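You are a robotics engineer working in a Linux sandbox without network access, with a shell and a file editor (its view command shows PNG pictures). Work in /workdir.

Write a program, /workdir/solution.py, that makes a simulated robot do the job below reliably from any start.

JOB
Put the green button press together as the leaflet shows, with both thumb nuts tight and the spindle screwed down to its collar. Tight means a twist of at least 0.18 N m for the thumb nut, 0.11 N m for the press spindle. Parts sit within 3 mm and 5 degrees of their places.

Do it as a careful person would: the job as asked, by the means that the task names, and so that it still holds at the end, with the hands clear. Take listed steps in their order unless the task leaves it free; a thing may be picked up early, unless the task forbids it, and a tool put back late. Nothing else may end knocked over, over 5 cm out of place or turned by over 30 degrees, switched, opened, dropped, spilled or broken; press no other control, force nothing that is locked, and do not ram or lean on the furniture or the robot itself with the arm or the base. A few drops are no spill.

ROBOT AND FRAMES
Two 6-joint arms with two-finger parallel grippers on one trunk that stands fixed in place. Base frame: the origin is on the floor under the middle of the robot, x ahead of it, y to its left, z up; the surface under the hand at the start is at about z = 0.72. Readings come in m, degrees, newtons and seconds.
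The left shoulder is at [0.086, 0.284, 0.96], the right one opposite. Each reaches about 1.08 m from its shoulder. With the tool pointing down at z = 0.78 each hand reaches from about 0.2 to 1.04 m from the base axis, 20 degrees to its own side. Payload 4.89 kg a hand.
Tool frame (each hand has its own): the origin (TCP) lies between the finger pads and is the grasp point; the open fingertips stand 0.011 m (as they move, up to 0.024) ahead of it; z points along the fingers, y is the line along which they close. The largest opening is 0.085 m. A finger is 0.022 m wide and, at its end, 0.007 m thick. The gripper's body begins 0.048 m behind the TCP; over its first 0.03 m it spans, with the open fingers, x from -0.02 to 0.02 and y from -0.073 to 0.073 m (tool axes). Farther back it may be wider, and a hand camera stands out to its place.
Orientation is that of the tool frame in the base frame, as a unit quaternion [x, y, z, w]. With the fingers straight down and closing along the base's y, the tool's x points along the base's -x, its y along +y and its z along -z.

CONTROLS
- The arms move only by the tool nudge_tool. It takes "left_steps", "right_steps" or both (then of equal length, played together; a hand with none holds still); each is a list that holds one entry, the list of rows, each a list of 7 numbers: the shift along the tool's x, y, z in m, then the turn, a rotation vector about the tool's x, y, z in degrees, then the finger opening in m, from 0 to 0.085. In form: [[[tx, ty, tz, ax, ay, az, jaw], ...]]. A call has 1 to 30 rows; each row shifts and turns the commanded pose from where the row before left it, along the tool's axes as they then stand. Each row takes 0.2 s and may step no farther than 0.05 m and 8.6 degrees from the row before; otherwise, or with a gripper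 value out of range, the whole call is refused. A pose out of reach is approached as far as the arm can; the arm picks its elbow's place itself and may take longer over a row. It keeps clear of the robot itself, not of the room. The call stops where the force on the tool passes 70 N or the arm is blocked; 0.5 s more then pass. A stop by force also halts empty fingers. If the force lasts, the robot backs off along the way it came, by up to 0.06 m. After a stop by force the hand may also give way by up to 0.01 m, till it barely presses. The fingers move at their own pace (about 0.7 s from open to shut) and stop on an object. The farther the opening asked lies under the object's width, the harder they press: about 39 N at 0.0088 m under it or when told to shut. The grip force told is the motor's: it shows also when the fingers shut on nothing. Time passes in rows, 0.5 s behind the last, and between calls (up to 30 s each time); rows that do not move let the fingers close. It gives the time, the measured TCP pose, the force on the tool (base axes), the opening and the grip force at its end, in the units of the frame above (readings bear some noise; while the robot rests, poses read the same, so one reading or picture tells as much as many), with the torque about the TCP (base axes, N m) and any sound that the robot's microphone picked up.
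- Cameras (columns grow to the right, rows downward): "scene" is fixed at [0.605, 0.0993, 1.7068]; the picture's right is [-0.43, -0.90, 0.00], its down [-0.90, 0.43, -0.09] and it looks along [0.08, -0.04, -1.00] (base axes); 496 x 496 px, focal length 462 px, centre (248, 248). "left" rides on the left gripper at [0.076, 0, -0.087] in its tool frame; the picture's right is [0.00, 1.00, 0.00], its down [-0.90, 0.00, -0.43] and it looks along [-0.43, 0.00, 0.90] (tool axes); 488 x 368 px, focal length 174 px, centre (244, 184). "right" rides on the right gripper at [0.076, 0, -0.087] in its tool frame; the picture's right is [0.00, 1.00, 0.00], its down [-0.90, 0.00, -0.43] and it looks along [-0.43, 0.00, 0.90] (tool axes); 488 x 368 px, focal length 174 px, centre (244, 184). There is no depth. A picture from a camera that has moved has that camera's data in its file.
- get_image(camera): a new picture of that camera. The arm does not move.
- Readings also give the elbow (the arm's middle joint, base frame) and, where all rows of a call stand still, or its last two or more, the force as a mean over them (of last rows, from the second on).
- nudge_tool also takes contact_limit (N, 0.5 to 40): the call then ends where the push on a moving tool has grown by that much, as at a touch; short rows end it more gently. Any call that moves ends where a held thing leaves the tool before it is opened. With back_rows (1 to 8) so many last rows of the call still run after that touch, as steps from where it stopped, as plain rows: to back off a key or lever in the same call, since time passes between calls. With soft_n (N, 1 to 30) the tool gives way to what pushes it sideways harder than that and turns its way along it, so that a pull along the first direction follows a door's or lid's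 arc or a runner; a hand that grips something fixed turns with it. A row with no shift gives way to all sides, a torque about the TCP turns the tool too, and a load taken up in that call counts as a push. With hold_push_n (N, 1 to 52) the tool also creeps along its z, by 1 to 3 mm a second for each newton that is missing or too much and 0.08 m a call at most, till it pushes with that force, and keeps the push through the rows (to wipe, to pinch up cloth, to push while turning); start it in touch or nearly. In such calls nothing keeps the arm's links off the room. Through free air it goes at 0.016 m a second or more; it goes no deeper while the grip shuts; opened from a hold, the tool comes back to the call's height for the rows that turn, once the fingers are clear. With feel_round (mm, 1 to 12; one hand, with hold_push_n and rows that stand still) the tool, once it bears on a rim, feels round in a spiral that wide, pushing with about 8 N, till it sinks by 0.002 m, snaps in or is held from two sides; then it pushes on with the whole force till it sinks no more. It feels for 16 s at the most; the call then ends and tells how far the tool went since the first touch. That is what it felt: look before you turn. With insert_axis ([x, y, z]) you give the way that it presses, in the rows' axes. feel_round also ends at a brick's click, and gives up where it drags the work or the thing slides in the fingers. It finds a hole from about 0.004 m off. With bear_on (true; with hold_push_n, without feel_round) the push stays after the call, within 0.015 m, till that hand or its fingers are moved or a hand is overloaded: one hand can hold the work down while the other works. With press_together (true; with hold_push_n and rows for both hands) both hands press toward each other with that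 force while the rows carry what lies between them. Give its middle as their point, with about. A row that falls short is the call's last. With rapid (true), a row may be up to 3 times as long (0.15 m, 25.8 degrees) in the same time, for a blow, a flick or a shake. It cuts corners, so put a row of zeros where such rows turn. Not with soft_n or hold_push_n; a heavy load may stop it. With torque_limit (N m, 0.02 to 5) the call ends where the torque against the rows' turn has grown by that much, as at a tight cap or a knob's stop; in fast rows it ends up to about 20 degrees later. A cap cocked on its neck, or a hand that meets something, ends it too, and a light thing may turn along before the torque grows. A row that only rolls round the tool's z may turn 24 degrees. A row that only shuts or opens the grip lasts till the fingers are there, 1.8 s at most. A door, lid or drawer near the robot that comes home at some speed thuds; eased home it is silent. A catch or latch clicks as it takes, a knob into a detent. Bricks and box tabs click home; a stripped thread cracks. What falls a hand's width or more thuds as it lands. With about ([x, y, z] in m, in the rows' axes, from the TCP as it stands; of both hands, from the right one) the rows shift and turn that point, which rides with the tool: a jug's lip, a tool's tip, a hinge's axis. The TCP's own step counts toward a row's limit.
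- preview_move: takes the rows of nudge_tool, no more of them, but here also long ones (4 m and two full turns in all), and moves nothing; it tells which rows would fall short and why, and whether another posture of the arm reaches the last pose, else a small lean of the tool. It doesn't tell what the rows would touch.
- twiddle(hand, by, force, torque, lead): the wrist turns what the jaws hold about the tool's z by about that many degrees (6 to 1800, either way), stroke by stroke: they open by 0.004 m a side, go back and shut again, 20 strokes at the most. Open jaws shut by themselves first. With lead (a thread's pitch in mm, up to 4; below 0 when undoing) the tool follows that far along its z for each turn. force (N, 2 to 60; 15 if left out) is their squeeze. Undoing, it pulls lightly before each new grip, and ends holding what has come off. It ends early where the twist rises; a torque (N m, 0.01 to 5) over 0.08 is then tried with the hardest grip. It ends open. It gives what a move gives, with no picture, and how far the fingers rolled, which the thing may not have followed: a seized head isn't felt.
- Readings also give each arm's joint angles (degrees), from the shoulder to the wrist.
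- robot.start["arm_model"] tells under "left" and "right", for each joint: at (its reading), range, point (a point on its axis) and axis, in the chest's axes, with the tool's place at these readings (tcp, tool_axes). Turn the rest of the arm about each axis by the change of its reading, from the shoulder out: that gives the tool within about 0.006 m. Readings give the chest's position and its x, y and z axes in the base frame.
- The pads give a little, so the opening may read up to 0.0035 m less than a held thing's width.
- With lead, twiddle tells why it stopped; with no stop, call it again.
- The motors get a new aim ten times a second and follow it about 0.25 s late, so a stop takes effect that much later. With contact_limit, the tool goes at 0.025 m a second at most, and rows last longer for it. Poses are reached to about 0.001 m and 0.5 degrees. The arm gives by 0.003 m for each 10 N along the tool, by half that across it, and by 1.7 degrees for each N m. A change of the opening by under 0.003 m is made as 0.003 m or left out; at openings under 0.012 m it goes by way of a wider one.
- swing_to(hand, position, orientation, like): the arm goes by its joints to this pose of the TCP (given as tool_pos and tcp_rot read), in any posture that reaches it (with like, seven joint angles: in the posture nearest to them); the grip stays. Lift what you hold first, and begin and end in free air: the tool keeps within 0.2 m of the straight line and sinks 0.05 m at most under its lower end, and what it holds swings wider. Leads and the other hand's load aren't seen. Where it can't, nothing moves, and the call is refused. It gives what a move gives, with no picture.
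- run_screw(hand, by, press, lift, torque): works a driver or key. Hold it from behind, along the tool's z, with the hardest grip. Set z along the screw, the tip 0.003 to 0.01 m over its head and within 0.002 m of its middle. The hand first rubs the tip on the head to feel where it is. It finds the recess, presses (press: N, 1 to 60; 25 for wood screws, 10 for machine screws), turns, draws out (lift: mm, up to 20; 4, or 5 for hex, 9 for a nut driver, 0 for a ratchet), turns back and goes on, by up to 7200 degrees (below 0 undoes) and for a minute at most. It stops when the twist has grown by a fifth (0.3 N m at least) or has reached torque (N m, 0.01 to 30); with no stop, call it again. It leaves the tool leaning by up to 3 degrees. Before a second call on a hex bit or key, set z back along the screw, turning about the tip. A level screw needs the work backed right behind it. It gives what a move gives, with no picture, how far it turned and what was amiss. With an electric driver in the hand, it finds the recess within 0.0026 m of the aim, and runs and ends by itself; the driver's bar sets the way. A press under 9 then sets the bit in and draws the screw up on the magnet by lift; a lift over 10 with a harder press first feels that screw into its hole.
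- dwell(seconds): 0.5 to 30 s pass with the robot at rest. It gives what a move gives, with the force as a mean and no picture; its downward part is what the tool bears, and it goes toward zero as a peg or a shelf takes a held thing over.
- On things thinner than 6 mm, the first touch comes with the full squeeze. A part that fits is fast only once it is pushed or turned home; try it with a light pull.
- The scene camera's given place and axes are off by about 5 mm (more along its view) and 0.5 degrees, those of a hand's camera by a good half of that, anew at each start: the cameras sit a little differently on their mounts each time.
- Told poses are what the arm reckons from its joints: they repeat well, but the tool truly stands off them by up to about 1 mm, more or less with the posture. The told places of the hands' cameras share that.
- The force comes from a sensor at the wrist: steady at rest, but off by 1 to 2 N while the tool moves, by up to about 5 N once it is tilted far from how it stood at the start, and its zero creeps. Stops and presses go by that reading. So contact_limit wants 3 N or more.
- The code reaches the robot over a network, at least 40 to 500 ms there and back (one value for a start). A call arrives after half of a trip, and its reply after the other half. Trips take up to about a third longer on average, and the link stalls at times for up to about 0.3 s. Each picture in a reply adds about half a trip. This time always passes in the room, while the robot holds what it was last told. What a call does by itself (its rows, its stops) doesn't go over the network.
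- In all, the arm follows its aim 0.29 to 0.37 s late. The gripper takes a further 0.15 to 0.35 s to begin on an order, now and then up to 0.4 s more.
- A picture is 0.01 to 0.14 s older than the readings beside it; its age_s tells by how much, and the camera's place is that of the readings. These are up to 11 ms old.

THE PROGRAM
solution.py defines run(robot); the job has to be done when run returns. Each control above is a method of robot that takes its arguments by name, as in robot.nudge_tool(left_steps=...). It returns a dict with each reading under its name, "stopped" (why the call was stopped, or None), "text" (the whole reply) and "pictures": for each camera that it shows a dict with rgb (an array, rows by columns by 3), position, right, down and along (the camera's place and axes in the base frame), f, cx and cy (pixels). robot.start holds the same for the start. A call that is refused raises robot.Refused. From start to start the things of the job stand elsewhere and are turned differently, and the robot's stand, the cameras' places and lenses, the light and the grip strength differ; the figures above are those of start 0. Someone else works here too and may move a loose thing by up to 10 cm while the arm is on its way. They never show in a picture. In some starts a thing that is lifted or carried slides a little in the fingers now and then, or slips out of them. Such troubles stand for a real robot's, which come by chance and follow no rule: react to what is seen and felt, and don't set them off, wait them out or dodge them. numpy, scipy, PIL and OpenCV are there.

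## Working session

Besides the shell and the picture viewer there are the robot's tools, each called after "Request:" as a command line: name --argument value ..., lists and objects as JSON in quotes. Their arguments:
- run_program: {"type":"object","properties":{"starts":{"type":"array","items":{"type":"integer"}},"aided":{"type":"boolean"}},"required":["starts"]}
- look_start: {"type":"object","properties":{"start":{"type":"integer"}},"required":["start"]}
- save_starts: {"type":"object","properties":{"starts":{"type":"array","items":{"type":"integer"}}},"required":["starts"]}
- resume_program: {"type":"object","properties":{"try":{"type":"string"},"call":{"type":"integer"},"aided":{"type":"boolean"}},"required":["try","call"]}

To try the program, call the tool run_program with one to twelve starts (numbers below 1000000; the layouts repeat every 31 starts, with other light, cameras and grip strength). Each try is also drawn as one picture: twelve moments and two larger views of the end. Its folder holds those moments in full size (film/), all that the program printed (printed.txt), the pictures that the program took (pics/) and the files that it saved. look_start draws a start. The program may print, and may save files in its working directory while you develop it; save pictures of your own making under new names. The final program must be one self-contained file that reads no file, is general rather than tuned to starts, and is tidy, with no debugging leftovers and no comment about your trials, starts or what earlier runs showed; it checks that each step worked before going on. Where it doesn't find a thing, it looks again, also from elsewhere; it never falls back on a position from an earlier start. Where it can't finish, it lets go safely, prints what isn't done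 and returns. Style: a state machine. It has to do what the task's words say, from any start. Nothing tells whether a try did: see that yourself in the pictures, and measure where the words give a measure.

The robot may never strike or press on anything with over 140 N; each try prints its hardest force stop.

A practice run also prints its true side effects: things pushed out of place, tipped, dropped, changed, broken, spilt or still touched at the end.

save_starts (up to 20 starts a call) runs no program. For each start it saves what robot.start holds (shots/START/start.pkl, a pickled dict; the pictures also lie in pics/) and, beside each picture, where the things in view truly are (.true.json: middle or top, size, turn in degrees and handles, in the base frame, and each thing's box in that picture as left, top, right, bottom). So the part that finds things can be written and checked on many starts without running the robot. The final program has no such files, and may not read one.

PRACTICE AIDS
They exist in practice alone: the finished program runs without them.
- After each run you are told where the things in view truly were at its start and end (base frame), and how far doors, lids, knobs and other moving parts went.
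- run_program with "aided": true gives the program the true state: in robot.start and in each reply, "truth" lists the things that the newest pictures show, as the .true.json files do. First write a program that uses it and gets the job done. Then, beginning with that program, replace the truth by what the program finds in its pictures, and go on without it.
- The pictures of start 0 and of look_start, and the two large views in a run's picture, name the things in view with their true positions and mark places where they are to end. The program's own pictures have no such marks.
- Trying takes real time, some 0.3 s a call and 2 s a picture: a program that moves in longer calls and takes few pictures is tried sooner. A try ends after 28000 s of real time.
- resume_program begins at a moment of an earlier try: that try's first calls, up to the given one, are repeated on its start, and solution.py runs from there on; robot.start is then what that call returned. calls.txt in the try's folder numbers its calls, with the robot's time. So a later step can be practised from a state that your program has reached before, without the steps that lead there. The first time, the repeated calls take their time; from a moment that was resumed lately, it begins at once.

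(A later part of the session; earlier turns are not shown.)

```bash
cd /workdir; cat dev/p0_head.py dev/p3_motion.py
```

```text
"""Puts the button press together: a state machine over two arms and their hand cameras."""
import copy
import functools
import itertools
import math
from collections import namedtuple

import cv2
import numpy as np
from scipy.linalg import eigvalsh
from scipy.spatial import cKDTree
from scipy.spatial.transform import Rotation

TABLE = 0.72
OPEN = 0.085
X, Y, Z = np.eye(3)


# ---------------------------------------------------------------- poses

def turn(axis, degrees):
    return cv2.Rodrigues(math.radians(degrees) * np.asarray(axis, float))[0]


def heading(vector):
    return math.degrees(math.atan2(vector[1], vector[0]))


def wrap(degrees, period=360.0):
    return (degrees + period / 2) % period - period / 2


def gap(a, b):
    """Distance between two points as seen from above."""
    return math.hypot(a[0] - b[0], a[1] - b[1])


class Pose:
    def __init__(self, p=(0, 0, 0), R=None):
        self.p = np.array(p, float)
        self.R = np.eye(3) if R is None else np.array(R, float)

    def __matmul__(self, other):
        return Pose(self.p + self.R @ other.p, self.R @ other.R)

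    def __call__(self, points):
        return np.asarray(points, float) @ self.R.T + self.p

    def inverse(self):
        return Pose(-self.p @ self.R, self.R.T)

    def shifted(self, by):
        return Pose(self.p + by, self.R)

    def at_height(self, z):
        return Pose((self.p[0], self.p[1], z), self.R)

    def turned(self, R, about):
        return Pose(about + R @ (self.p - about), R @ self.R)

    def tilt(self, axis=Z):
        """The angle between its z and the axis."""
        return math.degrees(math.acos(max(-1.0, min(1.0, self.R[:, 2] @ axis))))

    def angle_to(self, other):
        return math.degrees(Rotation.from_matrix(self.R.T @ other.R).magnitude())


def tool_axes(yaw, lean=0.0):
    """Fingers down. At yaw 0 the camera is on the robot's side, and a lean points the fingers ahead."""
    return turn(Z, yaw) @ turn(Y, -lean) @ np.diag([-1.0, 1.0, -1.0])


def upright(tool, most):
    """The tool's pose, righted till it leans by no more than most."""
    back = Rotation.align_vectors([-Z], [tool.R[:, 2]])[0].as_rotvec()
    return Pose(tool.p, Rotation.from_rotvec(back * (1 - most / max(most, tool.tilt(-Z)))).as_matrix() @ tool.R)


# ---------------------------------------------------------------- moving

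class Trouble(Exception):
    """A step did not work out; the job looks again and takes it up anew."""


Posture = namedtuple("Posture", "slack roll wrist")


class Hand:
    """One arm with its gripper and camera. Goals are poses of the TCP in the base frame."""
    LINKS, SIDESTEP, WRIST, TOOL, HOUSING = 0.817, 0.127, 0.1, 0.242, 0.065
    SHORT = "it fell short"

    def __init__(self, robot, readings, side):
        self.robot, self.readings, self.side = robot, readings, side
        self.sign = 1 if side == "left" else -1
        self.shoulder = np.add(readings["chest position"], readings["arm_model"][side]["point"][0])
        self.mount = Mount()
        self.aim, self.jaw = self.pose, OPEN
        self.load, self.span = None, 0.0
        self.rest = Pose((0.42, self.sign * 0.45, TABLE + 0.3), tool_axes(0))

    def reading(self, name):
        return self.readings[f"{self.side}_{name}"]

    @property
    def pose(self):
        return Pose(self.reading("tool_pos"), Rotation.from_quat(self.reading("tcp_rot")).as_matrix())

    def call(self, control, **arguments):
        reply = getattr(self.robot, control)(**arguments)
        self.readings.update(reply)
        return reply

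    def bearing(self, pose):
        """The heading of the arm's plane."""
        to_wrist = pose.p - self.TOOL * pose.R[:, 2] - self.shoulder
        return heading(to_wrist) + self.sign * math.degrees(math.asin(self.SIDESTEP / max(gap(to_wrist, (0, 0)), 0.2)))

    def posture(self, pose):
        """How much farther the arm could stretch at the pose, how far it is rolled, and points along its wrist."""
        ahead, left, _ = turn(Z, self.bearing(pose)).T
        fingers = pose.R[:, 2]
        link = (fingers @ ahead) * Z - fingers[2] * ahead
        bend = np.linalg.norm(link) + 1e-9
        joint = pose.p - self.TOOL * fingers - self.WRIST * link / bend
        arm = joint - self.shoulder
        possible = bend > 0.4 and fingers @ ahead > -0.7 and joint[2] > TABLE + 0.11
        return Posture(self.LINKS - math.hypot(arm @ ahead, arm[2]) if possible else -1.0,
                       math.degrees(math.acos(-link @ pose.R[:, 0] / bend)),
                       joint + np.outer((0, 0.33, 0.67, 1), self.sign * self.SIDESTEP * left))

    def between(self, start, goal, step, swing=7.5):
        """Poses on the straight way to the goal; the wrist rolls the way round that its range allows."""
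        ends = []
        for pose in (start, goal):
            tilt = Rotation.align_vectors([pose.R[:, 2]], [-Z])[0]
            bearing = self.bearing(pose)
            yaw = bearing + wrap(heading(-tilt.inv().apply(pose.R[:, 0])) - bearing)
            ends.append(np.r_[pose.p, tilt.as_rotvec(degrees=True), yaw])
        change = ends[1] - ends[0]
        angle = np.linalg.norm(change[3:6]) + abs(change[6])
        count = max(1, math.ceil(max(np.linalg.norm(change[:3]) / step, angle / swing)))
        return [Pose(v[:3], Rotation.from_rotvec(v[3:6], degrees=True).as_matrix() @ tool_axes(v[6]))
                for v in np.linspace(*ends, count + 1)[1:]]

    def play(self, poses, **options):
        """Runs through the poses, one row each; returns why it was stopped, or None."""
        for first in range(0, len(poses), 30):
            rows, aim = [], self.aim
            for pose in poses[first:first + 30]:
                row = aim.inverse() @ pose
                shift, swing = row.p.round(4), Rotation.from_matrix(row.R).as_rotvec(degrees=True).round(2)
                rows.append([*map(float, shift), *map(float, swing), self.jaw])
                aim = aim @ Pose(shift, Rotation.from_rotvec(swing, degrees=True).as_matrix())
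            stopped = self.call("nudge_tool", **{f"{self.side}_steps": [rows]}, **options)["stopped"]
            if not (stopped or "hold_push_n" in options) and np.linalg.norm(self.pose.p - aim.p) > 0.012:
                stopped = self.SHORT
            if stopped and "row's line" in stopped:
                self.aim = aim.at_height(self.pose.p[2])
            else:
                self.aim = self.pose if stopped or "hold_push_n" in options else aim
            if self.load and not self.holds():
                part, self.load = self.load.shape, None
                raise Trouble(f"the {part.name} slipped out of the fingers")
            if stopped:
                return stopped
        return None

    def way(self, *goals, step=0.045):
        poses = [self.aim]
        for goal in goals:
            poses += self.between(poses[-1], goal, step)
        return poses[1:]

    def move(self, *goals):
        """Goes through free air."""
        stopped = self.play(self.way(*goals) + [goals[-1]] * 2)
        if stopped == self.SHORT and np.linalg.norm(self.pose.p - goals[-1].p) < 0.03:
            stopped = self.play([goals[-1]] * 3)
        if stopped:
            raise Trouble(f"the {self.side} arm was stopped: {stopped}")

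    def lower(self, z, force):
        """Goes slowly straight down to a height, or till it touches; tells how far above it the tool stands."""
        self.play(self.way(self.aim.at_height(z), step=0.01), contact_limit=force)
        return self.pose.p[2] - z

    def settle_at(self, goal, within=0.0006):
        """Goes to the goal and trims off what the arm's reading says is left."""
        self.move(goal)
        for _ in range(2):
            pose = self.pose
            square = pose.angle_to(goal) < 0.55
            if square and gap(pose.p, goal.p) < within and abs(pose.p[2] - goal.p[2]) < 0.001:
                break
            self.aim = Pose(pose.p, self.aim.R if square else pose.R)
            self.move(goal)

    def set_jaw(self, opening):
        self.jaw = float(np.clip(opening, 0, OPEN))
        self.play([self.aim])

    def holds(self):
        return -0.007 < self.reading("width") - self.span < 0.0025

    def close_on(self, part, width):
        self.span = width
        self.set_jaw(0)
        if not self.holds():
            raise Trouble(f"the jaws missed the {part.name}")

    def look(self):
        picture = self.call("get_image", camera=self.side)["pictures"][self.side]
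        return View(picture, self.mount, self.pose, self.reading("width"))
```

```bash
cd /workdir; cat dev/p5_job.py
```

```text
# ---------------------------------------------------------------- the job

class Step:
    """Where a part goes: along the base, and the heights (mm) of its underside.

    It meets the press at entry and is home at home. A threaded part is set down at start and then turned
    down at pitch till it takes the twist, and snug degrees more. A plain part may be let go up to drop
    above its home.
    """

    def __init__(self, part, along, entry, home, drop=0, start=None, pitch=0, twist=0, snug=0, host=None):
        self.part, self.host, self.twist, self.snug = part, host, twist, snug
        self.along, self.entry, self.home, self.drop, self.pitch = np.array([along, entry, home, drop, pitch]) / 1000
        self.start = self.home if start is None else start / 1000


STEPS = [Step(LOWER_DIE, 0, 22, 12),
         Step(RING, 0, 46, 36, host=LOWER_DIE),
         *[Step(SPRING, x, 135.5, 22, drop=12) for x in POSTS],
         Step(RAM, 0, 135.5, 74, drop=30),
         Step(UPPER_DIE, 0, 86, 62, drop=6, host=RAM),
         Step(BRIDGE, 0, 135.5, 112),
         *[Step(NUT, x, 135.5, 128, start=134.5, pitch=1.25, twist=0.21, snug=45) for x in POSTS],
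         Step(SPINDLE, 0, 132, 98, start=110, pitch=3, twist=0.2, host=BRIDGE)]

FIRST_LOOKS = [(0.72, 0.19, -20, 12), (0.6, 0.1, 0, 0), (0.8, 0.3, -40, 15), (0.5, 0.3, 0, 0)]
SURVEY = [(-0.14, 0.17, 0, 0), (0.07, 0.19, 0, 15), (0, 0.01, -90, 0), (-0.01, 0, 50, 0)]
WIDER_SURVEY = [(-0.26, 0.05, 90, 0), (-0.26, 0.02, -90, 0), (-0.28, 0.25, -60, 0), (-0.1, 0.3, 0, 0),
                (0.12, 0.3, 0, 25), (0.12, 0.08, 0, 25), (0, 0.15, 90, 0)]
THREE_SIDES = [(-110, 0), (0, 15), (110, 0)]
IN_HAND = np.array([2e-3, 2e-4, 2e-3, 0.005, 0.06, 0.005])
ON_PRESS = np.array([1.5e-3, 1.5e-3, 2e-4, 0.02, 0.02, 0.02])
DISHED = 0.032


class Job:
    """The state machine. Each state is a method that returns the next state, or None at the end."""

    def __init__(self, robot):
        self.robot, readings = robot, dict(robot.start)
        self.hands = [Hand(robot, readings, side) for side in ("left", "right")]
        self.hand = self.hands[0]
        self.views = [View(robot.start["pictures"][h.side], h.mount, h.pose, OPEN) for h in self.hands]
        self.base, self.bench = None, None
        self.fixtures, self.loose, self.mounted, self.leads = [], [], [], []
        self.thing, self.plan = None, None
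        self.direct, self.placed, self.tight = True, False, False
        self.setbacks, self.margin, self.dished = 0, Planner.MARGIN, DISHED

    def run(self):
        state = self.find_base
        while state:
            try:
                state = state()
            except (Trouble, self.robot.Refused) as trouble:
                self.note(trouble)
                state = None if state == self.give_up else self.recover
            if state and self.setbacks > 18:
                state, self.setbacks = self.give_up, 0

    def note(self, setback, weight=1):
        print(f"Setback: {setback}.")
        self.setbacks += weight

    # What is known, and moves that many states share.

    @property
    def step(self):
        return STEPS[len(self.mounted)]

    def known(self, but=None):
        likely = [t for t in self.leads if t.match > 0.85 * t.shape.sure]
        return [t for t in [self.base, *self.fixtures, *self.mounted, *self.loose, *likely] if t and t is not but]

    def planner(self, but=None, **options):
        top = TABLE + self.step.start + self.step.part.height if self.placed else 0.0
        return Planner(self.hands, self.known(but), top=top, **options)

    def missing(self):
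        parts = [step.part for step in STEPS[len(self.mounted):]]
        for thing in self.loose:
            parts.remove(thing.shape)
        return parts

    def seat(self, step, height):
        """The pose of a step's part at a height, centred on the part that takes it."""
        pose = self.base.pose @ Pose((step.along, 0, height))
        host = next((t for t in self.mounted if t.shape is step.host), None)
        return Pose((*host.pose.p[:2], pose.p[2]), pose.R) if host else pose

    def on_press(self):
        step = self.step
        return Place(self.seat(step, step.start), step.entry - step.start + 0.008, step.drop)

    def places_for(self, thing, planner):
        """Where it would help to bring the thing, the best first, and whether that is its seat."""
        if thing.rest == 0:
            yield self.on_press(), True
        for k, rest in enumerate(thing.shape.rests[:thing.rest + 1]):
            for place in planner.free_places(thing.shape, rest, self.bench):
                if k < thing.rest or gap(place.pose.p, thing.pose.p) > 0.04:
                    yield place, False

    def forget(self, thing):
        self.loose = [t for t in self.loose if t is not thing]
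        self.fixtures = [t for t in self.fixtures if t is not thing]

    def use(self, hand):
        """Makes room for a hand by parking the other one."""
        for other in self.hands:
            if other is not hand:
                self.park(other)
        self.hand = hand

    def park(self, hand):
        if gap(hand.aim.p, hand.rest.p) > 0.01:
            hand.move(*self.planner().route(hand, hand.rest))

    def look_from(self, pose):
        hand = self.hand
        if not hand.load:
            hand.jaw = OPEN
        hand.move(*self.planner().route(hand, pose))
        return hand.look()

    def look_round(self, spots):
        """Pictures from both hands, at spots (ahead, aside, yaw, lean) about the base."""
        views = []
        for hand in sorted(self.hands, key=lambda h: h is not self.hand):
            self.use(hand)
            views += [self.look_from(self.bench @ Pose((ahead, hand.sign * aside, 0.19),
                                                       tool_axes(hand.sign * yaw, lean)))
                      for ahead, aside, yaw, lean in spots]
        return views

    def look_aside(self, pose):
        """Pictures from beside a pose and from over it."""
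        back, side = (turn(Z, heading(pose.R[:, 1]) + a)[:, 0] for a in (-90, 0))
        side *= math.copysign(1, side @ (self.hand.shoulder - pose.p))
        return [self.look_from(pose.shifted(0.04 * back + 0.06 * side)), self.look_from(pose)]

    def look_about(self):
        """Pictures to three sides from where the hand is."""
        middle = self.hand.pose.at_height(TABLE + 0.18).p
        bearing = heading(middle - self.hand.shoulder)
        return [self.look_from(Pose(middle, tool_axes(bearing + yaw, lean))) for yaw, lean in THREE_SIDES]

    def follow_press(self, views):
        """Finds the base anew, near where it was, and takes the mounted parts along."""
        held = [Thing(self.hand.load.shape, v.tool @ self.hand.load.pose) for v in views if self.hand.load]
        if held:
            views = [v.without([t]) for v, t in zip(views, held)]
        base = fit(BASE, self.base.pose, views, self.known(self.base), reaches=(5, 3, 2, 1.5, 1.5))
        if base.match < 0.4:
            base = best_of([base] + search([BASE], views, [], self.base.pose.p, 0.13, blur=1.0))
            if base.match < 0.3:
                raise Trouble("the base is not where it was")
            if base.pose.angle_to(self.base.pose) > 90:
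                base.pose = base.pose @ Pose(R=turn(Z, 180))
        shift = base.pose @ self.base.pose.inverse()
        for thing in self.mounted:
            thing.pose = shift @ thing.pose
        self.base.pose, self.base.match = base.pose, base.match

    def find_on_press(self, views):
        """The likeliest pose of the step's part on the press: home, above it, or cocked."""
        step = self.step
        fits = [fit(step.part, self.seat(step, height), views, self.known(), ON_PRESS)
                for height in np.arange(step.home, step.entry + 0.002, 0.004)]
        seen = max(fits, key=lambda t: t.match + 0.1 * (t is fits[0]))
        return seen if self.tight else or_propped(seen, views, self.known())

    def take_stock(self, views, middle, radius):
        """Checks what stands on the table against new pictures, and looks in them for what is missing."""
        self.leads = []
        for thing in self.loose + [t for t in self.fixtures if t.shape is BLOCK]:
            near = showing(views, thing.middle, self.known(thing))[:4]
            if len(near) > 1 and gap(thing.middle, middle) < radius:
                seen = fit(thing.shape, thing.pose, near, self.known(thing), reaches=(4, 3, 2, 1.5, 1.5))
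                if seen.match > 0.7 * thing.shape.sure:
                    thing.pose = seen.pose
                else:
                    self.forget(thing)
        if not any(t.shape is BLOCK for t in self.fixtures):
            self.fixtures += search([BLOCK], views, self.known(), middle, radius)
        found = {part: strays(part, views, self.known(), middle, radius) for part in dict.fromkeys(self.missing())}
        for part in sorted(found, key=lambda p: -max([t.match for t in found[p]], default=0)):
            self.leads += strays(part, views, self.known(), middle, radius) if self.leads else found[part]

    def see_hold(self, view):
        """Looks whether the part has slid in the fingers, and if so how it is held now."""
        load = self.hand.load
        seen = fit(load.shape, load.pose, [view.from_tool()], freedom=IN_HAND, reaches=(6, 4, 2, 1.5, 1.5))
        if seen.match < 0.6 * load.shape.sure:
            raise Trouble(f"the {load.shape.name} has shifted in the fingers")
        if np.linalg.norm(seen.middle - load.middle) > 0.0025 or seen.pose.angle_to(load.pose) > 3.5:
            load.pose = seen.pose

    def back_off(self, height):
        """Straight up, as far as the arm reaches."""
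        hand = self.hand
        poses = [hand.aim.shifted(h * Z) for h in np.arange(height, 0, -0.005)]
        hand.move(next((p for p in poses if hand.posture(p).slack > 0.002), hand.aim))

    def let_go(self, opening, rise):
        self.hand.load = None
        self.hand.set_jaw(opening)
        self.back_off(rise)

    # The states.

    def find_base(self):
        for x, y, yaw, lean in FIRST_LOOKS:
            for hand in self.hands:
                hand.move(Pose((x, hand.sign * max(y, 0.19), TABLE + 0.31), tool_axes(hand.sign * yaw, lean)))
                self.views.append(hand.look())
            self.base = first_sight(BASE, self.views, (0.75, 0), 0.33)
            if self.base:
                self.bench = Pose(self.base.pose.p, turn(Z, wrap(heading(self.base.pose.R[:, 1]), 180)))
                self.fixtures = search([LEAFLET] * 2, self.views, [], self.bench.p, 0.7, cell=0.005)
                return self.survey
        print("The press base was not found.")
        return self.give_up

    def survey(self):
        views = self.look_round(SURVEY)
        calibrate([self.base], views)
        if fit(BASE, self.base.pose, views).match < 0.5:
            self.base, self.views = None, views
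            raise Trouble("what was taken for the base is not it")
        self.fixtures = search([LEAFLET] * 2, self.views + views, [self.base], self.bench.p, 0.7, cell=0.005)
        found = search([BLOCK] + self.missing(), self.views[2:] + views, self.known(), self.bench.p, 0.42)
        calibrate([self.base] + [t for t in found if t.match > 0.65], views, reaches=(2, 1.5, 1.5))
        self.fixtures += [t for t in found if t.shape is BLOCK]
        self.loose = [t for t in found if t.shape is not BLOCK]
        if self.missing():
            self.take_stock(views, self.bench.p, 0.42)
        return self.choose

    def seek(self):
        """Looks for the missing parts all over the table."""
        self.note(f"the {self.step.part.name} is missing", 3)
        views = self.look_round(SURVEY + WIDER_SURVEY)
        self.follow_press(views)
        self.take_stock(views, self.bench.p, 0.5)
        if any(t.shape is self.step.part for t in self.known() if t not in self.mounted):
            return self.choose
        near = showing(views, self.seat(self.step, self.step.entry).p, [])[:6]
        return self.check if self.find_on_press(near).match > 0.9 * self.step.part.sure else self.choose

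    def examine(self):
        """Looks closely whether the part is at the likeliest place, and how it lies there."""
        part = self.step.part
        lead = next(t for t in self.leads if t.shape is part)
        self.leads.remove(lead)
        self.use(min(self.hands, key=lambda h: gap(h.shoulder, lead.middle) - 0.08 * (h is self.hand)))
        hand, known, views = self.hand, self.known(), []
        planner, hand.jaw = Planner(self.hands, known + [lead]), OPEN
        for yaw, lean in THREE_SIDES:
            axes = tool_axes(heading(lead.middle - hand.shoulder) + yaw, lean)
            pose = planner.down_to(hand, Pose(lead.middle + 0.055 * Z, axes))
            hand.move(*planner.route(hand, pose), pose)
            views.append(hand.look())
        seen = identify(lead, dict.fromkeys(self.missing()), views, known)
        part = seen.shape
        if weakest_match(seen, views, known) < max(0.55, 0.8 - 0.04 * self.setbacks) * part.sure:
            self.setbacks += 1
            return self.choose
        if part in (LOWER_DIE, BRIDGE):
            seen.pose = self.right_way_round(seen, lead, views)
        self.loose.append(seen)
        self.leads = [t for t in self.leads if t.shape is not part]
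        return self.choose

    def right_way_round(self, thing, before, views):
        """Tells top from bottom by the bridge's bush or the dish in the lower die; these show only from above."""
        part = thing.shape
        up, down = sorted([thing.pose, thing.pose @ part.flip], key=Pose.tilt)
        if up.tilt() > 25:
            return min(up, down, key=lambda pose: pose.tilt(before.pose.R[:, 2]))
        if part is BRIDGE:
            up, down = (fit_propped(part, pose, views, self.known()) for pose in (up, down))
            return down.pose if down.match > up.match + 0.05 else up.pose
        uneven = unevenness(Thing(part, up), views)
        if uneven > self.dished:
            return up
        self.dished = min(DISHED, 1.6 * uneven)
        return down

    def choose(self):
        """Plans the next step: straight to the press, or else by way of a better place on the table."""
        if len(self.mounted) == len(STEPS):
            return self.finish
        things = [t for t in self.loose if t.shape is self.step.part]
        if not things:
            return self.examine if any(t.shape is self.step.part for t in self.leads) else self.seek
        tiers = (False, self.margin), (True, self.margin), (True, Planner.GRAZING)
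        for (fine, margin), thing in itertools.product(tiers, things):
            picks = self.planner(thing, fine=fine, margin=margin).picks(thing)
            planner = self.planner(thing, fine=fine, margin=min(margin, Planner.MARGIN))
            for place, self.direct in self.places_for(thing, planner):
                self.thing, self.plan = thing, planner.transfer(picks, thing.shape, place)
                if self.plan:
                    return self.approach
        self.note(f"no hand can take the {self.step.part.name} where it lies", 5)
        self.loose, self.leads = [t for t in self.loose if t not in things], things + self.leads
        return self.choose

    def approach(self):
        """Looks at the part from right above its grip: it may have been moved."""
        thing, pick = self.thing, self.plan.pick
        self.placed, self.tight = False, False
        self.use(self.plan.hand)
        hand, planner = self.hand, self.planner()
        over = pick.tool.shifted(pick.rise * Z)
        hand.jaw = OPEN if gripper(OPEN).room(over, planner.points) > 0.01 else pick.opening
        hand.move(*planner.route(hand, over), over)
        seen = fit(thing.shape, thing.pose, [hand.look()], self.known(thing), reaches=(4, 3, 2, 1.5, 1.5))
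        if seen.match < 0.6 * thing.shape.sure:
            raise Trouble(f"the {thing.shape.name} is not where it was")
        shift = seen.pose @ thing.pose.inverse()
        thing.pose = seen.pose
        planner, tools = self.planner(thing, margin=-1), [shift @ pick.tool, pick.tool]
        picks = [pick._replace(tool=t, part=shift @ pick.part) for t in tools if gap(t.p, tools[0].p) < 0.005]
        self.plan = self.plan._replace(pick=min(picks, key=lambda p: max(0.5, planner.crowding(p, planner.points))))
        return self.grasp

    def grasp(self):
        hand, thing, pick = self.hand, self.thing, self.plan.pick
        hand.jaw = pick.opening
        hand.settle_at(pick.tool.shifted(pick.rise * Z), within=0.001)
        if hand.lower(pick.tool.p[2], 8) > 0.002:
            self.margin += 0.002
            raise Trouble(f"something is in the way of the {thing.shape.name}")
        hand.close_on(thing.shape, self.plan.grip.width)
        self.margin = Planner.MARGIN
        held, centred = hand.pose.inverse() @ pick.part, self.plan.grip.pose.inverse()
        hand.load = Thing(thing.shape, Pose((held.p[0], centred.p[1], held.p[2]), centred.R))
        self.loose.remove(thing)
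        self.back_off(pick.rise)
        return self.carry if self.direct else self.set_down

    def carry(self):
        """Brings the part over the press, and sees how both truly stand."""
        hand, load, put = self.hand, self.hand.load, self.plan.put
        views = self.look_aside(upright(put.tool, 40).shifted(put.rise * Z))
        self.see_hold(views[-1])
        self.follow_press(views)
        grip = Grip(0, load.pose.inverse(), hand.span)
        put = self.planner(fine=True, margin=Planner.GRAZING).put(hand, grip, load.shape, self.on_press())
        if not put:
            raise Trouble(f"the {load.shape.name} cannot reach its seat as it is held")
        self.plan = self.plan._replace(put=put)
        return self.insert

    def insert(self):
        """Lowers the part into its seat, and feels round for the way in where it meets a rim."""
        hand, step, put = self.hand, self.step, self.plan.put
        over = put.tool.shifted(put.rise * Z)
        hand.move(*self.planner().route(hand, over))
        hand.settle_at(over)
        felt, left, enough = 0, math.inf, np.clip((step.entry - step.start - step.drop) / 2, 0.0045, 0.006)
        while left > enough:
            before, left = left, hand.lower(put.tool.p[2] - 0.002, 4) - 0.002
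            if left > max(enough, before - 0.001):
                felt += 1
                if felt > 2:
                    raise Trouble(f"the {step.part.name} does not go in")
                hand.play([hand.aim] * 2, hold_push_n=8, feel_round=4, insert_axis=[*map(float, -hand.aim.R[2])])
                left = hand.pose.p[2] - put.tool.p[2]
        self.thing, self.placed = Thing(step.part, self.seat(step, step.start)), True
        self.let_go(put.opening, put.rise + 0.01)
        return self.tighten if step.pitch else self.check

    def tighten(self):
        """Turns a threaded part down stroke by stroke, till it takes the twist."""
        step, thing = self.step, self.thing
        self.loose.append(thing)
        stroke = self.planner(thing).stroke(thing)
        if not stroke:
            raise Trouble(f"no hand can turn the {step.part.name}")
        self.use(stroke.hand)
        hand, width = self.hand, step.part.width
        height = thing.pose.p[2] - TABLE

        def tool(angle, height):
            return Pose(self.seat(step, max(height, step.home)).p, turn(Z, stroke.yaw - angle)) @ stroke.grip

        self.follow_press(self.look_aside(tool(0, height + 0.03)))
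        hand.jaw = width + Planner.PLAY
        hand.settle_at(tool(0, height + 0.03))
        if hand.lower(tool(0, height).p[2], 8) > 0.002:
            raise Trouble(f"something is in the way of the {step.part.name}")
        lead, slow = step.pitch / 360, False
        while height > step.home - 2.5 * step.pitch:
            hand.close_on(step.part, width)
            angles = np.arange(1.5, 46, 1.5) if slow else np.arange(7.5, stroke.sweep + 1, 7.5)
            resists = hand.play([tool(a, height - lead * a) for a in angles], torque_limit=step.twist)
            turned = wrap(heading(tool(90, height).R[:, 1]) - heading(hand.aim.R[:, 1])) + 90
            height -= lead * turned
            if slow and resists and turned < 15:
                hand.play([tool(turned + a, height) for a in np.arange(1.5, step.snug + 1, 1.5)])
                break
            slow = bool(resists)
            hand.set_jaw(width + 0.008)
            hand.play([tool(a, height) for a in np.linspace(turned, 0, 2 + int(abs(turned) / 7.5))[1:]])
        else:
            raise Trouble(f"the {step.part.name} does not get tight")
        hand.set_jaw(width + 0.008)
        self.tight = True
        self.back_off(0.03)
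        return self.check

    def check(self):
        """Looks whether the part is home, or else where on the press it stands."""
        step, hand = self.step, self.hand
        self.forget(self.thing)
        seat = self.seat(step, step.entry)
        views = self.look_aside(upright(Pose(seat.p + 0.04 * Z, hand.aim.R), 40))
        self.follow_press(views)
        seen = self.find_on_press(views)
        if seen.match < 1.15 * step.part.sure:
            seen = best_of([seen, self.find_on_press(self.look_about())])
        if seen.match < (0.85 if self.placed else 1.1) * step.part.sure:
            return self.look_near
        home = self.seat(step, step.home)
        sits = np.linalg.norm(seen.pose.p - home.p) < 0.0027 and seen.pose.tilt() < 4
        self.thing = seen
        if sits and (self.tight or not step.pitch):
            self.mounted.append(Thing(step.part, Pose((*seen.pose.p[:2], home.p[2]), home.R)))
            self.setbacks, self.placed, self.tight, self.thing = 0, False, False, None
            return self.choose
        self.note(f"the {step.part.name} is not home yet")
        if step.pitch and seen.pose.tilt() < 12:
            return self.tighten
        self.loose.append(seen)
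        return self.choose

    def set_down(self):
        """Sets the part down on the table, to take it anew."""
        hand, load = self.hand, self.hand.load
        planner, grip = self.planner(fine=True, margin=0), Grip(0, load.pose.inverse(), hand.span)
        puts = (planner.put(hand, grip, load.shape, place)
                for rest in load.shape.rests for place in planner.free_places(load.shape, rest, self.bench))
        put = next(filter(None, puts), None)
        if not put:
            raise Trouble(f"there is no room to set the {load.shape.name} down")
        hand.move(*planner.route(hand, put.tool), put.tool.shifted(0.025 * Z))
        hand.lower(put.tool.p[2] - 0.006, 5)
        self.leads.insert(0, Thing(load.shape, put.part, 1.0))
        self.setbacks += 1
        self.let_go(put.opening, put.rise)
        return self.examine

    def recover(self):
        """Gets the hand free, and looks for the part again."""
        hand = self.hand
        if not hand.load:
            hand.set_jaw(max(hand.reading("width"), self.step.part.width) + 0.008)
        self.back_off(0.06)
        if hand.load:
            return self.set_down
        if not self.base:
            return self.find_base
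        self.forget(self.thing)
        return self.check if gap(hand.pose.p, self.base.pose.p) < 0.1 else self.look_near

    def look_near(self):
        """Looks for the part round the hand."""
        middle = self.hand.pose.p
        self.take_stock(self.look_about(), middle, 0.25)
        return self.choose

    def finish(self):
        for hand in self.hands:
            self.park(hand)
        print("The press is put together.")

    def give_up(self):
        """Sets down what is held, and leaves the hands clear."""
        print("Not done:", ", ".join(step.part.name for step in STEPS[len(self.mounted):]))
        hand = self.hand
        if hand.load:
            hand.lower(TABLE, 5)
            self.let_go(OPEN, 0.06)
        for hand in self.hands:
            self.park(hand)


def run(robot):
    Job(robot).run()
```

```bash
cd /workdir; cat dev/spy.py dev/brief.sh; ls runs/031_start341; cat runs/031_start341/printed.txt | tail -60
```

```text
# ---- development only: log of all calls
import pickle as _pickle, time as _time, traceback as _tb
_log = open('log.txt', 'w')
def _say(*a): print(*a, file=_log, flush=True)
def _v(x, k=1000): return '(' + ' '.join(f'{v*k:.1f}' for v in np.ravel(x)) + ')'
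class _Spy:
    def __init__(s, robot):
        s.robot, s.start, s.Refused = robot, robot.start, robot.Refused
        s.last = dict(robot.start); s.f = open('log.pkl', 'wb'); s.n = 0
        s.dump('start', {}, robot.start)
    def dump(s, name, kw, r):
        d = dict(s.last); d['pictures'] = {k: dict(p, rgb=cv2.imencode('.png', np.asarray(p['rgb']))[1]) for k, p in r.get('pictures', {}).items()}
        _pickle.dump((name, kw, d), s.f); s.f.flush()
    def __getattr__(s, name):
        def call(**kw):
            r = getattr(s.robot, name)(**kw); s.n += 1
            s.last.update(r); s.dump(name, kw, r)
            opts = {k: v for k, v in kw.items() if not k.endswith('_steps') and k != 'insert_axis'}
            if name != 'get_image':
                h = 'left' if 'left_steps' in kw or kw.get('hand') == 'left' else 'right'
                snd = [l for l in r['text'].split('\n') if 'sound' in l.lower() or 'heard' in l.lower()]
                _say(f"    {s.n} t{r['time_s']:.0f} {h[0]} {len(kw.get(h+'_steps', [[]])[0])} {opts or ''} p{_v(r[h+'_tool_pos'])} F{_v(r[h+'_contact_force'],1)} M{np.round(r[h+'_moment'],2).tolist()} w{r[h+'_width']*1000:.1f}", (r['stopped'] or '')[:110], *snd)
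            return r
        return call
def _wrap(name):
    f = getattr(Job, name)
    def g(self):
        _say(f'== {name} call {self.robot.n} step {len(self.mounted)}' + (f' tilt {self.thing.pose.tilt():.0f} direct {self.direct} w{self.plan.grip.width*1000:.0f} lean {self.plan.pick.tool.tilt(-Z):.0f}/{self.plan.put.tool.tilt(-Z):.0f} cost {self.plan.cost:.1f}' if name == 'approach' and self.plan.put else ''))
        _pickle.dump(('state', name, dict(n=self.robot.n, things=[(t.shape.name, t.pose.p, t.pose.R, t.match) for t in self.known()], mounts=[h.mount.error for h in self.hands],
            load=self.hand.load and (self.hand.load.shape.name, self.hand.load.pose.p, self.hand.load.pose.R), mounted=len(self.mounted))), self.robot.f)
        try: return f(self)
        except Exception as e:
            _say('!! ', name, repr(e)); raise
    g.__name__ = name; setattr(Job, name, g)
for _n in 'find_base survey seek examine choose approach grasp carry insert tighten check set_down look_near recover finish give_up'.split():
    if hasattr(Job, _n): _wrap(_n)
_fit = fit
def fit(shape, pose, views, *a, **k):
    t = _fit(shape, pose, views, *a, **k)
    import sys
    who = sys._getframe(1).f_code.co_name
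    if who == '<listcomp>' or who == '<genexpr>': who = sys._getframe(2).f_code.co_name
    if who == "fit_propped": who = "search"
    if who not in ("search", "strays", "poses_at", "tried") and not (who == "propped" and t.match < 0.3) and not (who == "find_on_press" and t.match < 0.3):
        _say(f'  fit[{who}] {shape.name} m{t.match:.2f} at{_v(t.middle)} d{_v(t.middle - pose(shape.height/2*Z))} r{_v(Rotation.from_matrix(t.pose.R @ pose.R.T).as_rotvec(degrees=True),1)}')
    return t
_search = search
def search(shapes, *a, **k):
    f = _search(shapes, *a, **k)
    _say('  search', len(shapes), ' '.join(f'{t.shape.name}:{t.match:.2f}{_v(t.middle)}' for t in f))
    return f
_strays, _uneven = strays, unevenness
def strays(part, *a, **k):
    f = _strays(part, *a, **k)
    _say('  strays', part.name, ' '.join(f'{t.match:.2f}{_v(t.middle)}t{t.pose.tilt():.0f}' for t in f))
    return f
def unevenness(*a):
    u = _uneven(*a); _say(f'  uneven {u:.3f}'); return u
_run = run
def run(robot):
    try: _run(_Spy(robot))
    except Exception: _say(_tb.format_exc()); print(_tb.format_exc()[-600:])
_or_propped = or_propped
def or_propped(thing, *a):
    t = _or_propped(thing, *a)
    _say(f'  seen {t.shape.name} flat{thing.match:.2f} m{t.match:.2f} at{_v(t.middle)} t{t.pose.tilt():.0f}')
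    return t
#!/bin/sh
# brief.sh RUN FROM TO : states, fits and stops only
awk -v a=$2 -v b=$3 '/^    [0-9]+ t/{n=$1; if($0!~/stopped|heard|hold_push/) next} /^== /{n=$4} n>=a&&n<=b' /workdir/runs/$1/log.txt | grep -v 'follow_press\|== choose\|== grasp\|== recover' | sed "s/contact_limit/cl/; s/torque_limit/tl/; s/hold_push_n/hp/; s/ M\[[^]]*\]//; s/stopped in row/row/; s/: the force on the tool changed.*/ touch/; s/ ([a-z]* hand)//; s/^ *//; s/; the commanded pose is now the measured one//; s/\.[0-9]\([ )]\)/\1/g; s/ call / /" | cut -c1-${4:-170}
calls.txt
film
film.png
log.pkl
log.txt
pics
printed.txt
solution.py
Setback: the jaws missed the ram plate.
thumb nut lean 8 grip 23.6 twist at 1,2,3,4,6,8 deg [0.06 0.09 0.06 0.1  0.03 0.05]
thumb nut lean 8 grip 23.2 twist at 1,2,3,4,6,8 deg [-0.05 -0.07  0.02  0.11  0.13  0.18]
press spindle lean 0 grip 24.0 twist at 1,2,3,4,6,8 deg [0.19 0.62 0.62 0.61 0.58 0.56]
The press is put together.
```

```bash
cd /workdir; for s in 341 354; do echo "#### $s"; cat runs/031_start$s/printed.txt; awk '/^== tighten/{on=1; n++} /^== check/{if(on){for(i=c-11;i<=c;i++) print L[i]; print "--"}; on=0} on{L[++c]=$0}' runs/031_start$s/log.txt | sed "s/torque_limit/tl/; s/stopped in row/row/" | cut -c1-210 | head -26; done
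```

```text
#### 341
Setback: the jaws missed the ram plate.
thumb nut lean 8 grip 23.6 twist at 1,2,3,4,6,8 deg [0.06 0.09 0.06 0.1  0.03 0.05]
thumb nut lean 8 grip 23.2 twist at 1,2,3,4,6,8 deg [-0.05 -0.07  0.02  0.11  0.13  0.18]
press spindle lean 0 grip 24.0 twist at 1,2,3,4,6,8 deg [0.19 0.62 0.62 0.61 0.58 0.56]
The press is put together.
    260 t594 l 24 {'tl': 0.21} p(784.6 14.2 876.0) F(0.2 -2.5 1.2) M[-0.42, 0.13, 0.03] w29.2 
    261 t595 l 1  p(784.6 14.1 876.0) F(0.6 2.3 1.6) M[-0.33, 0.1, 0.01] w38.4 
    262 t601 l 24  p(785.1 15.5 876.3) F(-0.4 0.8 1.5) M[-0.12, -0.05, 0.01] w38.4 
    263 t602 l 1  p(785.1 15.5 876.3) F(-0.2 0.7 1.4) M[-0.11, -0.09, 0.03] w29.2 
    264 t605 l 24 {'tl': 0.21} p(784.7 15.1 876.2) F(-0.1 0.4 1.3) M[-0.13, 0.15, -0.34] w29.2 row 8 (left hand): the torque grew by the amount asked; the commanded pose is now the measured one
    265 t606 l 1  p(784.8 15.0 876.2) F(0.6 1.2 1.6) M[-0.17, 0.11, 0.01] w38.4 
    266 t608 l 7  p(785.2 16.2 876.0) F(-0.5 1.0 1.2) M[-0.14, -0.06, 0.01] w38.4 
    267 t610 l 1  p(785.0 16.2 876.0) F(-0.2 1.2 0.8) M[-0.19, -0.09, 0.0] w29.6 
    268 t611 l 30 {'tl': 0.21} p(785.0 16.2 876.0) F(-0.2 1.3 2.3) M[-0.17, -0.01, -0.16] w29.9 row 3 (left hand): the torque grew by the amount asked; the commanded pose is now the measured one
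    269 t618 l 30  p(785.2 15.1 875.8) F(2.6 -1.1 1.6) M[-0.2, -0.08, 0.17] w29.6 
    270 t620 l 1  p(785.2 15.1 875.9) F(-0.3 1.6 1.4) M[-0.22, -0.03, 0.02] w38.1 
    271 t621 l 3  p(784.6 15.3 906.2) F(0.4 1.4 0.7) M[-0.2, 0.06, 0.0] w38.1 
--
    342 t821 l 24 {'tl': 0.21} p(784.7 134.5 876.4) F(-2.0 -1.8 2.0) M[-0.12, -0.17, 0.04] w29.6 
    343 t823 l 1  p(785.3 135.5 876.5) F(-1.3 1.0 2.4) M[-0.13, -0.19, 0.01] w38.1 
    344 t828 l 25  p(785.0 135.2 876.8) F(-0.1 1.0 2.2) M[-0.14, -0.01, 0.02] w38.1 
    345 t830 l 1  p(785.1 135.2 876.7) F(0.6 0.2 2.4) M[-0.05, -0.02, 0.02] w29.6 
    346 t833 l 24 {'tl': 0.21} p(785.3 135.1 876.5) F(-0.3 1.6 2.1) M[-0.2, -0.03, -0.21] w28.7 row 9 (left hand): the torque grew by the amount asked; the commanded pose is now the measured one
    347 t834 l 1  p(785.4 135.0 876.6) F(0.2 1.6 1.9) M[-0.21, 0.03, 0.01] w38.4 
    348 t837 l 9  p(784.6 135.2 876.2) F(0.6 1.1 1.8) M[-0.15, 0.09, 0.01] w38.4 
    349 t838 l 1  p(785.0 135.1 876.3) F(2.8 1.0 2.0) M[-0.22, 0.06, -0.03] w29.2 
    350 t840 l 30 {'tl': 0.21} p(785.1 135.2 876.3) F(-0.1 2.2 1.6) M[-0.24, 0.0, -0.21] w28.7 row 4 (left hand): the torque grew by the amount asked; the commanded pose is now the measured one
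    351 t846 l 30  p(785.1 135.1 876.2) F(-0.2 0.9 2.5) M[-0.16, -0.03, 0.33] w29.6 
    352 t848 l 1  p(785.1 135.1 876.2) F(-0.6 0.9 2.1) M[-0.12, -0.08, 0.01] w38.8 
    353 t849 l 3  p(784.3 135.4 906.3) F(-0.3 1.9 1.4) M[-0.26, -0.04, 0.01] w38.8 
--
#### 354
Setback: the lower die is not where it was.
Setback: the thumb nut slipped out of the fingers.
Setback: the thumb nut slipped out of the fingers.
thumb nut lean 16 grip 25.8 twist at 1,2,3,4,6,8 deg [0.11 0.13 0.12 0.17 0.2  0.14]
thumb nut lean 8 grip 26.3 twist at 1,2,3,4,6,8 deg [-0.05  0.06  0.08  0.15  0.2   0.18]
press spindle lean 0 grip 24.4 twist at 1,2,3,4,6,8 deg [0.22 0.45 0.41 0.4  0.35 0.29]
The press is put together.
    267 t582 r 16 {'tl': 0.21} p(893.3 2.8 878.5) F(4.5 -0.5 0.2) M[0.08, -0.13, 0.12] w28.8 
    268 t584 r 1  p(893.2 2.9 878.5) F(-0.7 -1.0 -0.3) M[0.15, -0.14, 0.1] w38.5 
    269 t588 r 16  p(897.6 -6.0 878.3) F(0.6 -0.4 0.7) M[0.01, 0.03, 0.03] w38.5 
    270 t590 r 1  p(898.1 -6.3 878.3) F(2.7 -0.7 0.5) M[0.04, -0.02, 0.03] w28.8 
    271 t594 r 16 {'tl': 0.21} p(893.3 2.6 877.9) F(-0.1 -1.3 -0.5) M[0.12, -0.18, -0.1] w28.8 row 16 (right hand): the torque grew by the amount asked; the commanded pose is now the measured on
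    272 t595 r 1  p(893.2 2.7 878.2) F(-1.3 -0.5 -0.7) M[0.07, -0.24, 0.09] w38.5 
    273 t599 r 16  p(896.7 -5.7 878.6) F(0.7 -1.3 0.9) M[0.12, 0.04, 0.04] w38.5 
    274 t600 r 1  p(898.1 -5.7 878.6) F(5.9 -0.1 0.8) M[0.1, 0.04, 0.08] w28.8 
    275 t602 r 30 {'tl': 0.21} p(897.9 -5.8 878.6) F(0.0 -0.2 0.8) M[0.01, -0.01, -0.16] w29.3 row 3 (right hand): the torque grew by the amount asked; the commanded pose is now the measured one
    276 t608 r 30  p(893.7 -4.6 878.4) F(2.9 -3.0 0.3) M[0.11, -0.08, 0.26] w30.0 
    277 t610 r 1  p(893.2 -3.6 878.3) F(0.0 -0.7 0.1) M[0.1, -0.05, 0.03] w38.0 
    278 t611 r 3  p(892.9 -3.7 909.0) F(0.2 -0.3 -0.5) M[0.08, -0.04, 0.03] w38.0 
--
    430 t1052 l 24 {'tl': 0.21} p(813.3 84.7 876.2) F(0.8 3.1 0.6) M[0.03, -0.08, 0.02] w28.8 
    431 t1053 l 1  p(812.6 83.4 876.1) F(0.6 -0.1 -0.3) M[0.01, 0.08, -0.01] w38.5 
    432 t1059 l 25  p(812.8 84.0 876.0) F(0.3 -0.3 0.3) M[0.03, 0.02, -0.03] w38.5 
    433 t1060 l 1  p(812.9 84.1 876.2) F(0.6 -0.5 0.5) M[0.08, -0.04, -0.01] w28.8 
    434 t1063 l 24 {'tl': 0.21} p(812.7 84.2 876.0) F(0.4 0.8 -0.5) M[-0.08, 0.06, -0.26] w28.8 row 8 (left hand): the torque grew by the amount asked; the commanded pose is now the measured one
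    435 t1064 l 1  p(812.6 84.2 876.0) F(0.0 0.2 -0.1) M[-0.03, 0.01, -0.02] w38.5 
    436 t1066 l 7  p(812.6 84.1 876.1) F(-0.2 0.1 0.5) M[-0.01, -0.04, 0.0] w38.5 
    437 t1067 l 1  p(812.9 84.0 876.2) F(3.0 -0.4 0.2) M[0.0, 0.1, 0.01] w30.0 
    438 t1068 l 30 {'tl': 0.21} p(812.9 83.9 876.1) F(0.3 -0.5 -0.5) M[0.05, 0.0, -0.17] w30.0 row 3 (left hand): the torque grew by the amount asked; the commanded pose is now the measured one
    439 t1075 l 30  p(812.6 84.2 875.9) F(-0.5 -0.1 0.2) M[0.02, -0.04, 0.12] w29.5 
    440 t1076 l 1  p(812.6 84.2 875.9) F(-0.3 -0.2 0.2) M[0.02, -0.05, 0.0] w38.0 
    441 t1078 l 3  p(812.7 84.1 906.2) F(0.1 -0.3 -0.4) M[0.04, 0.01, -0.03] w38.0 
--
```

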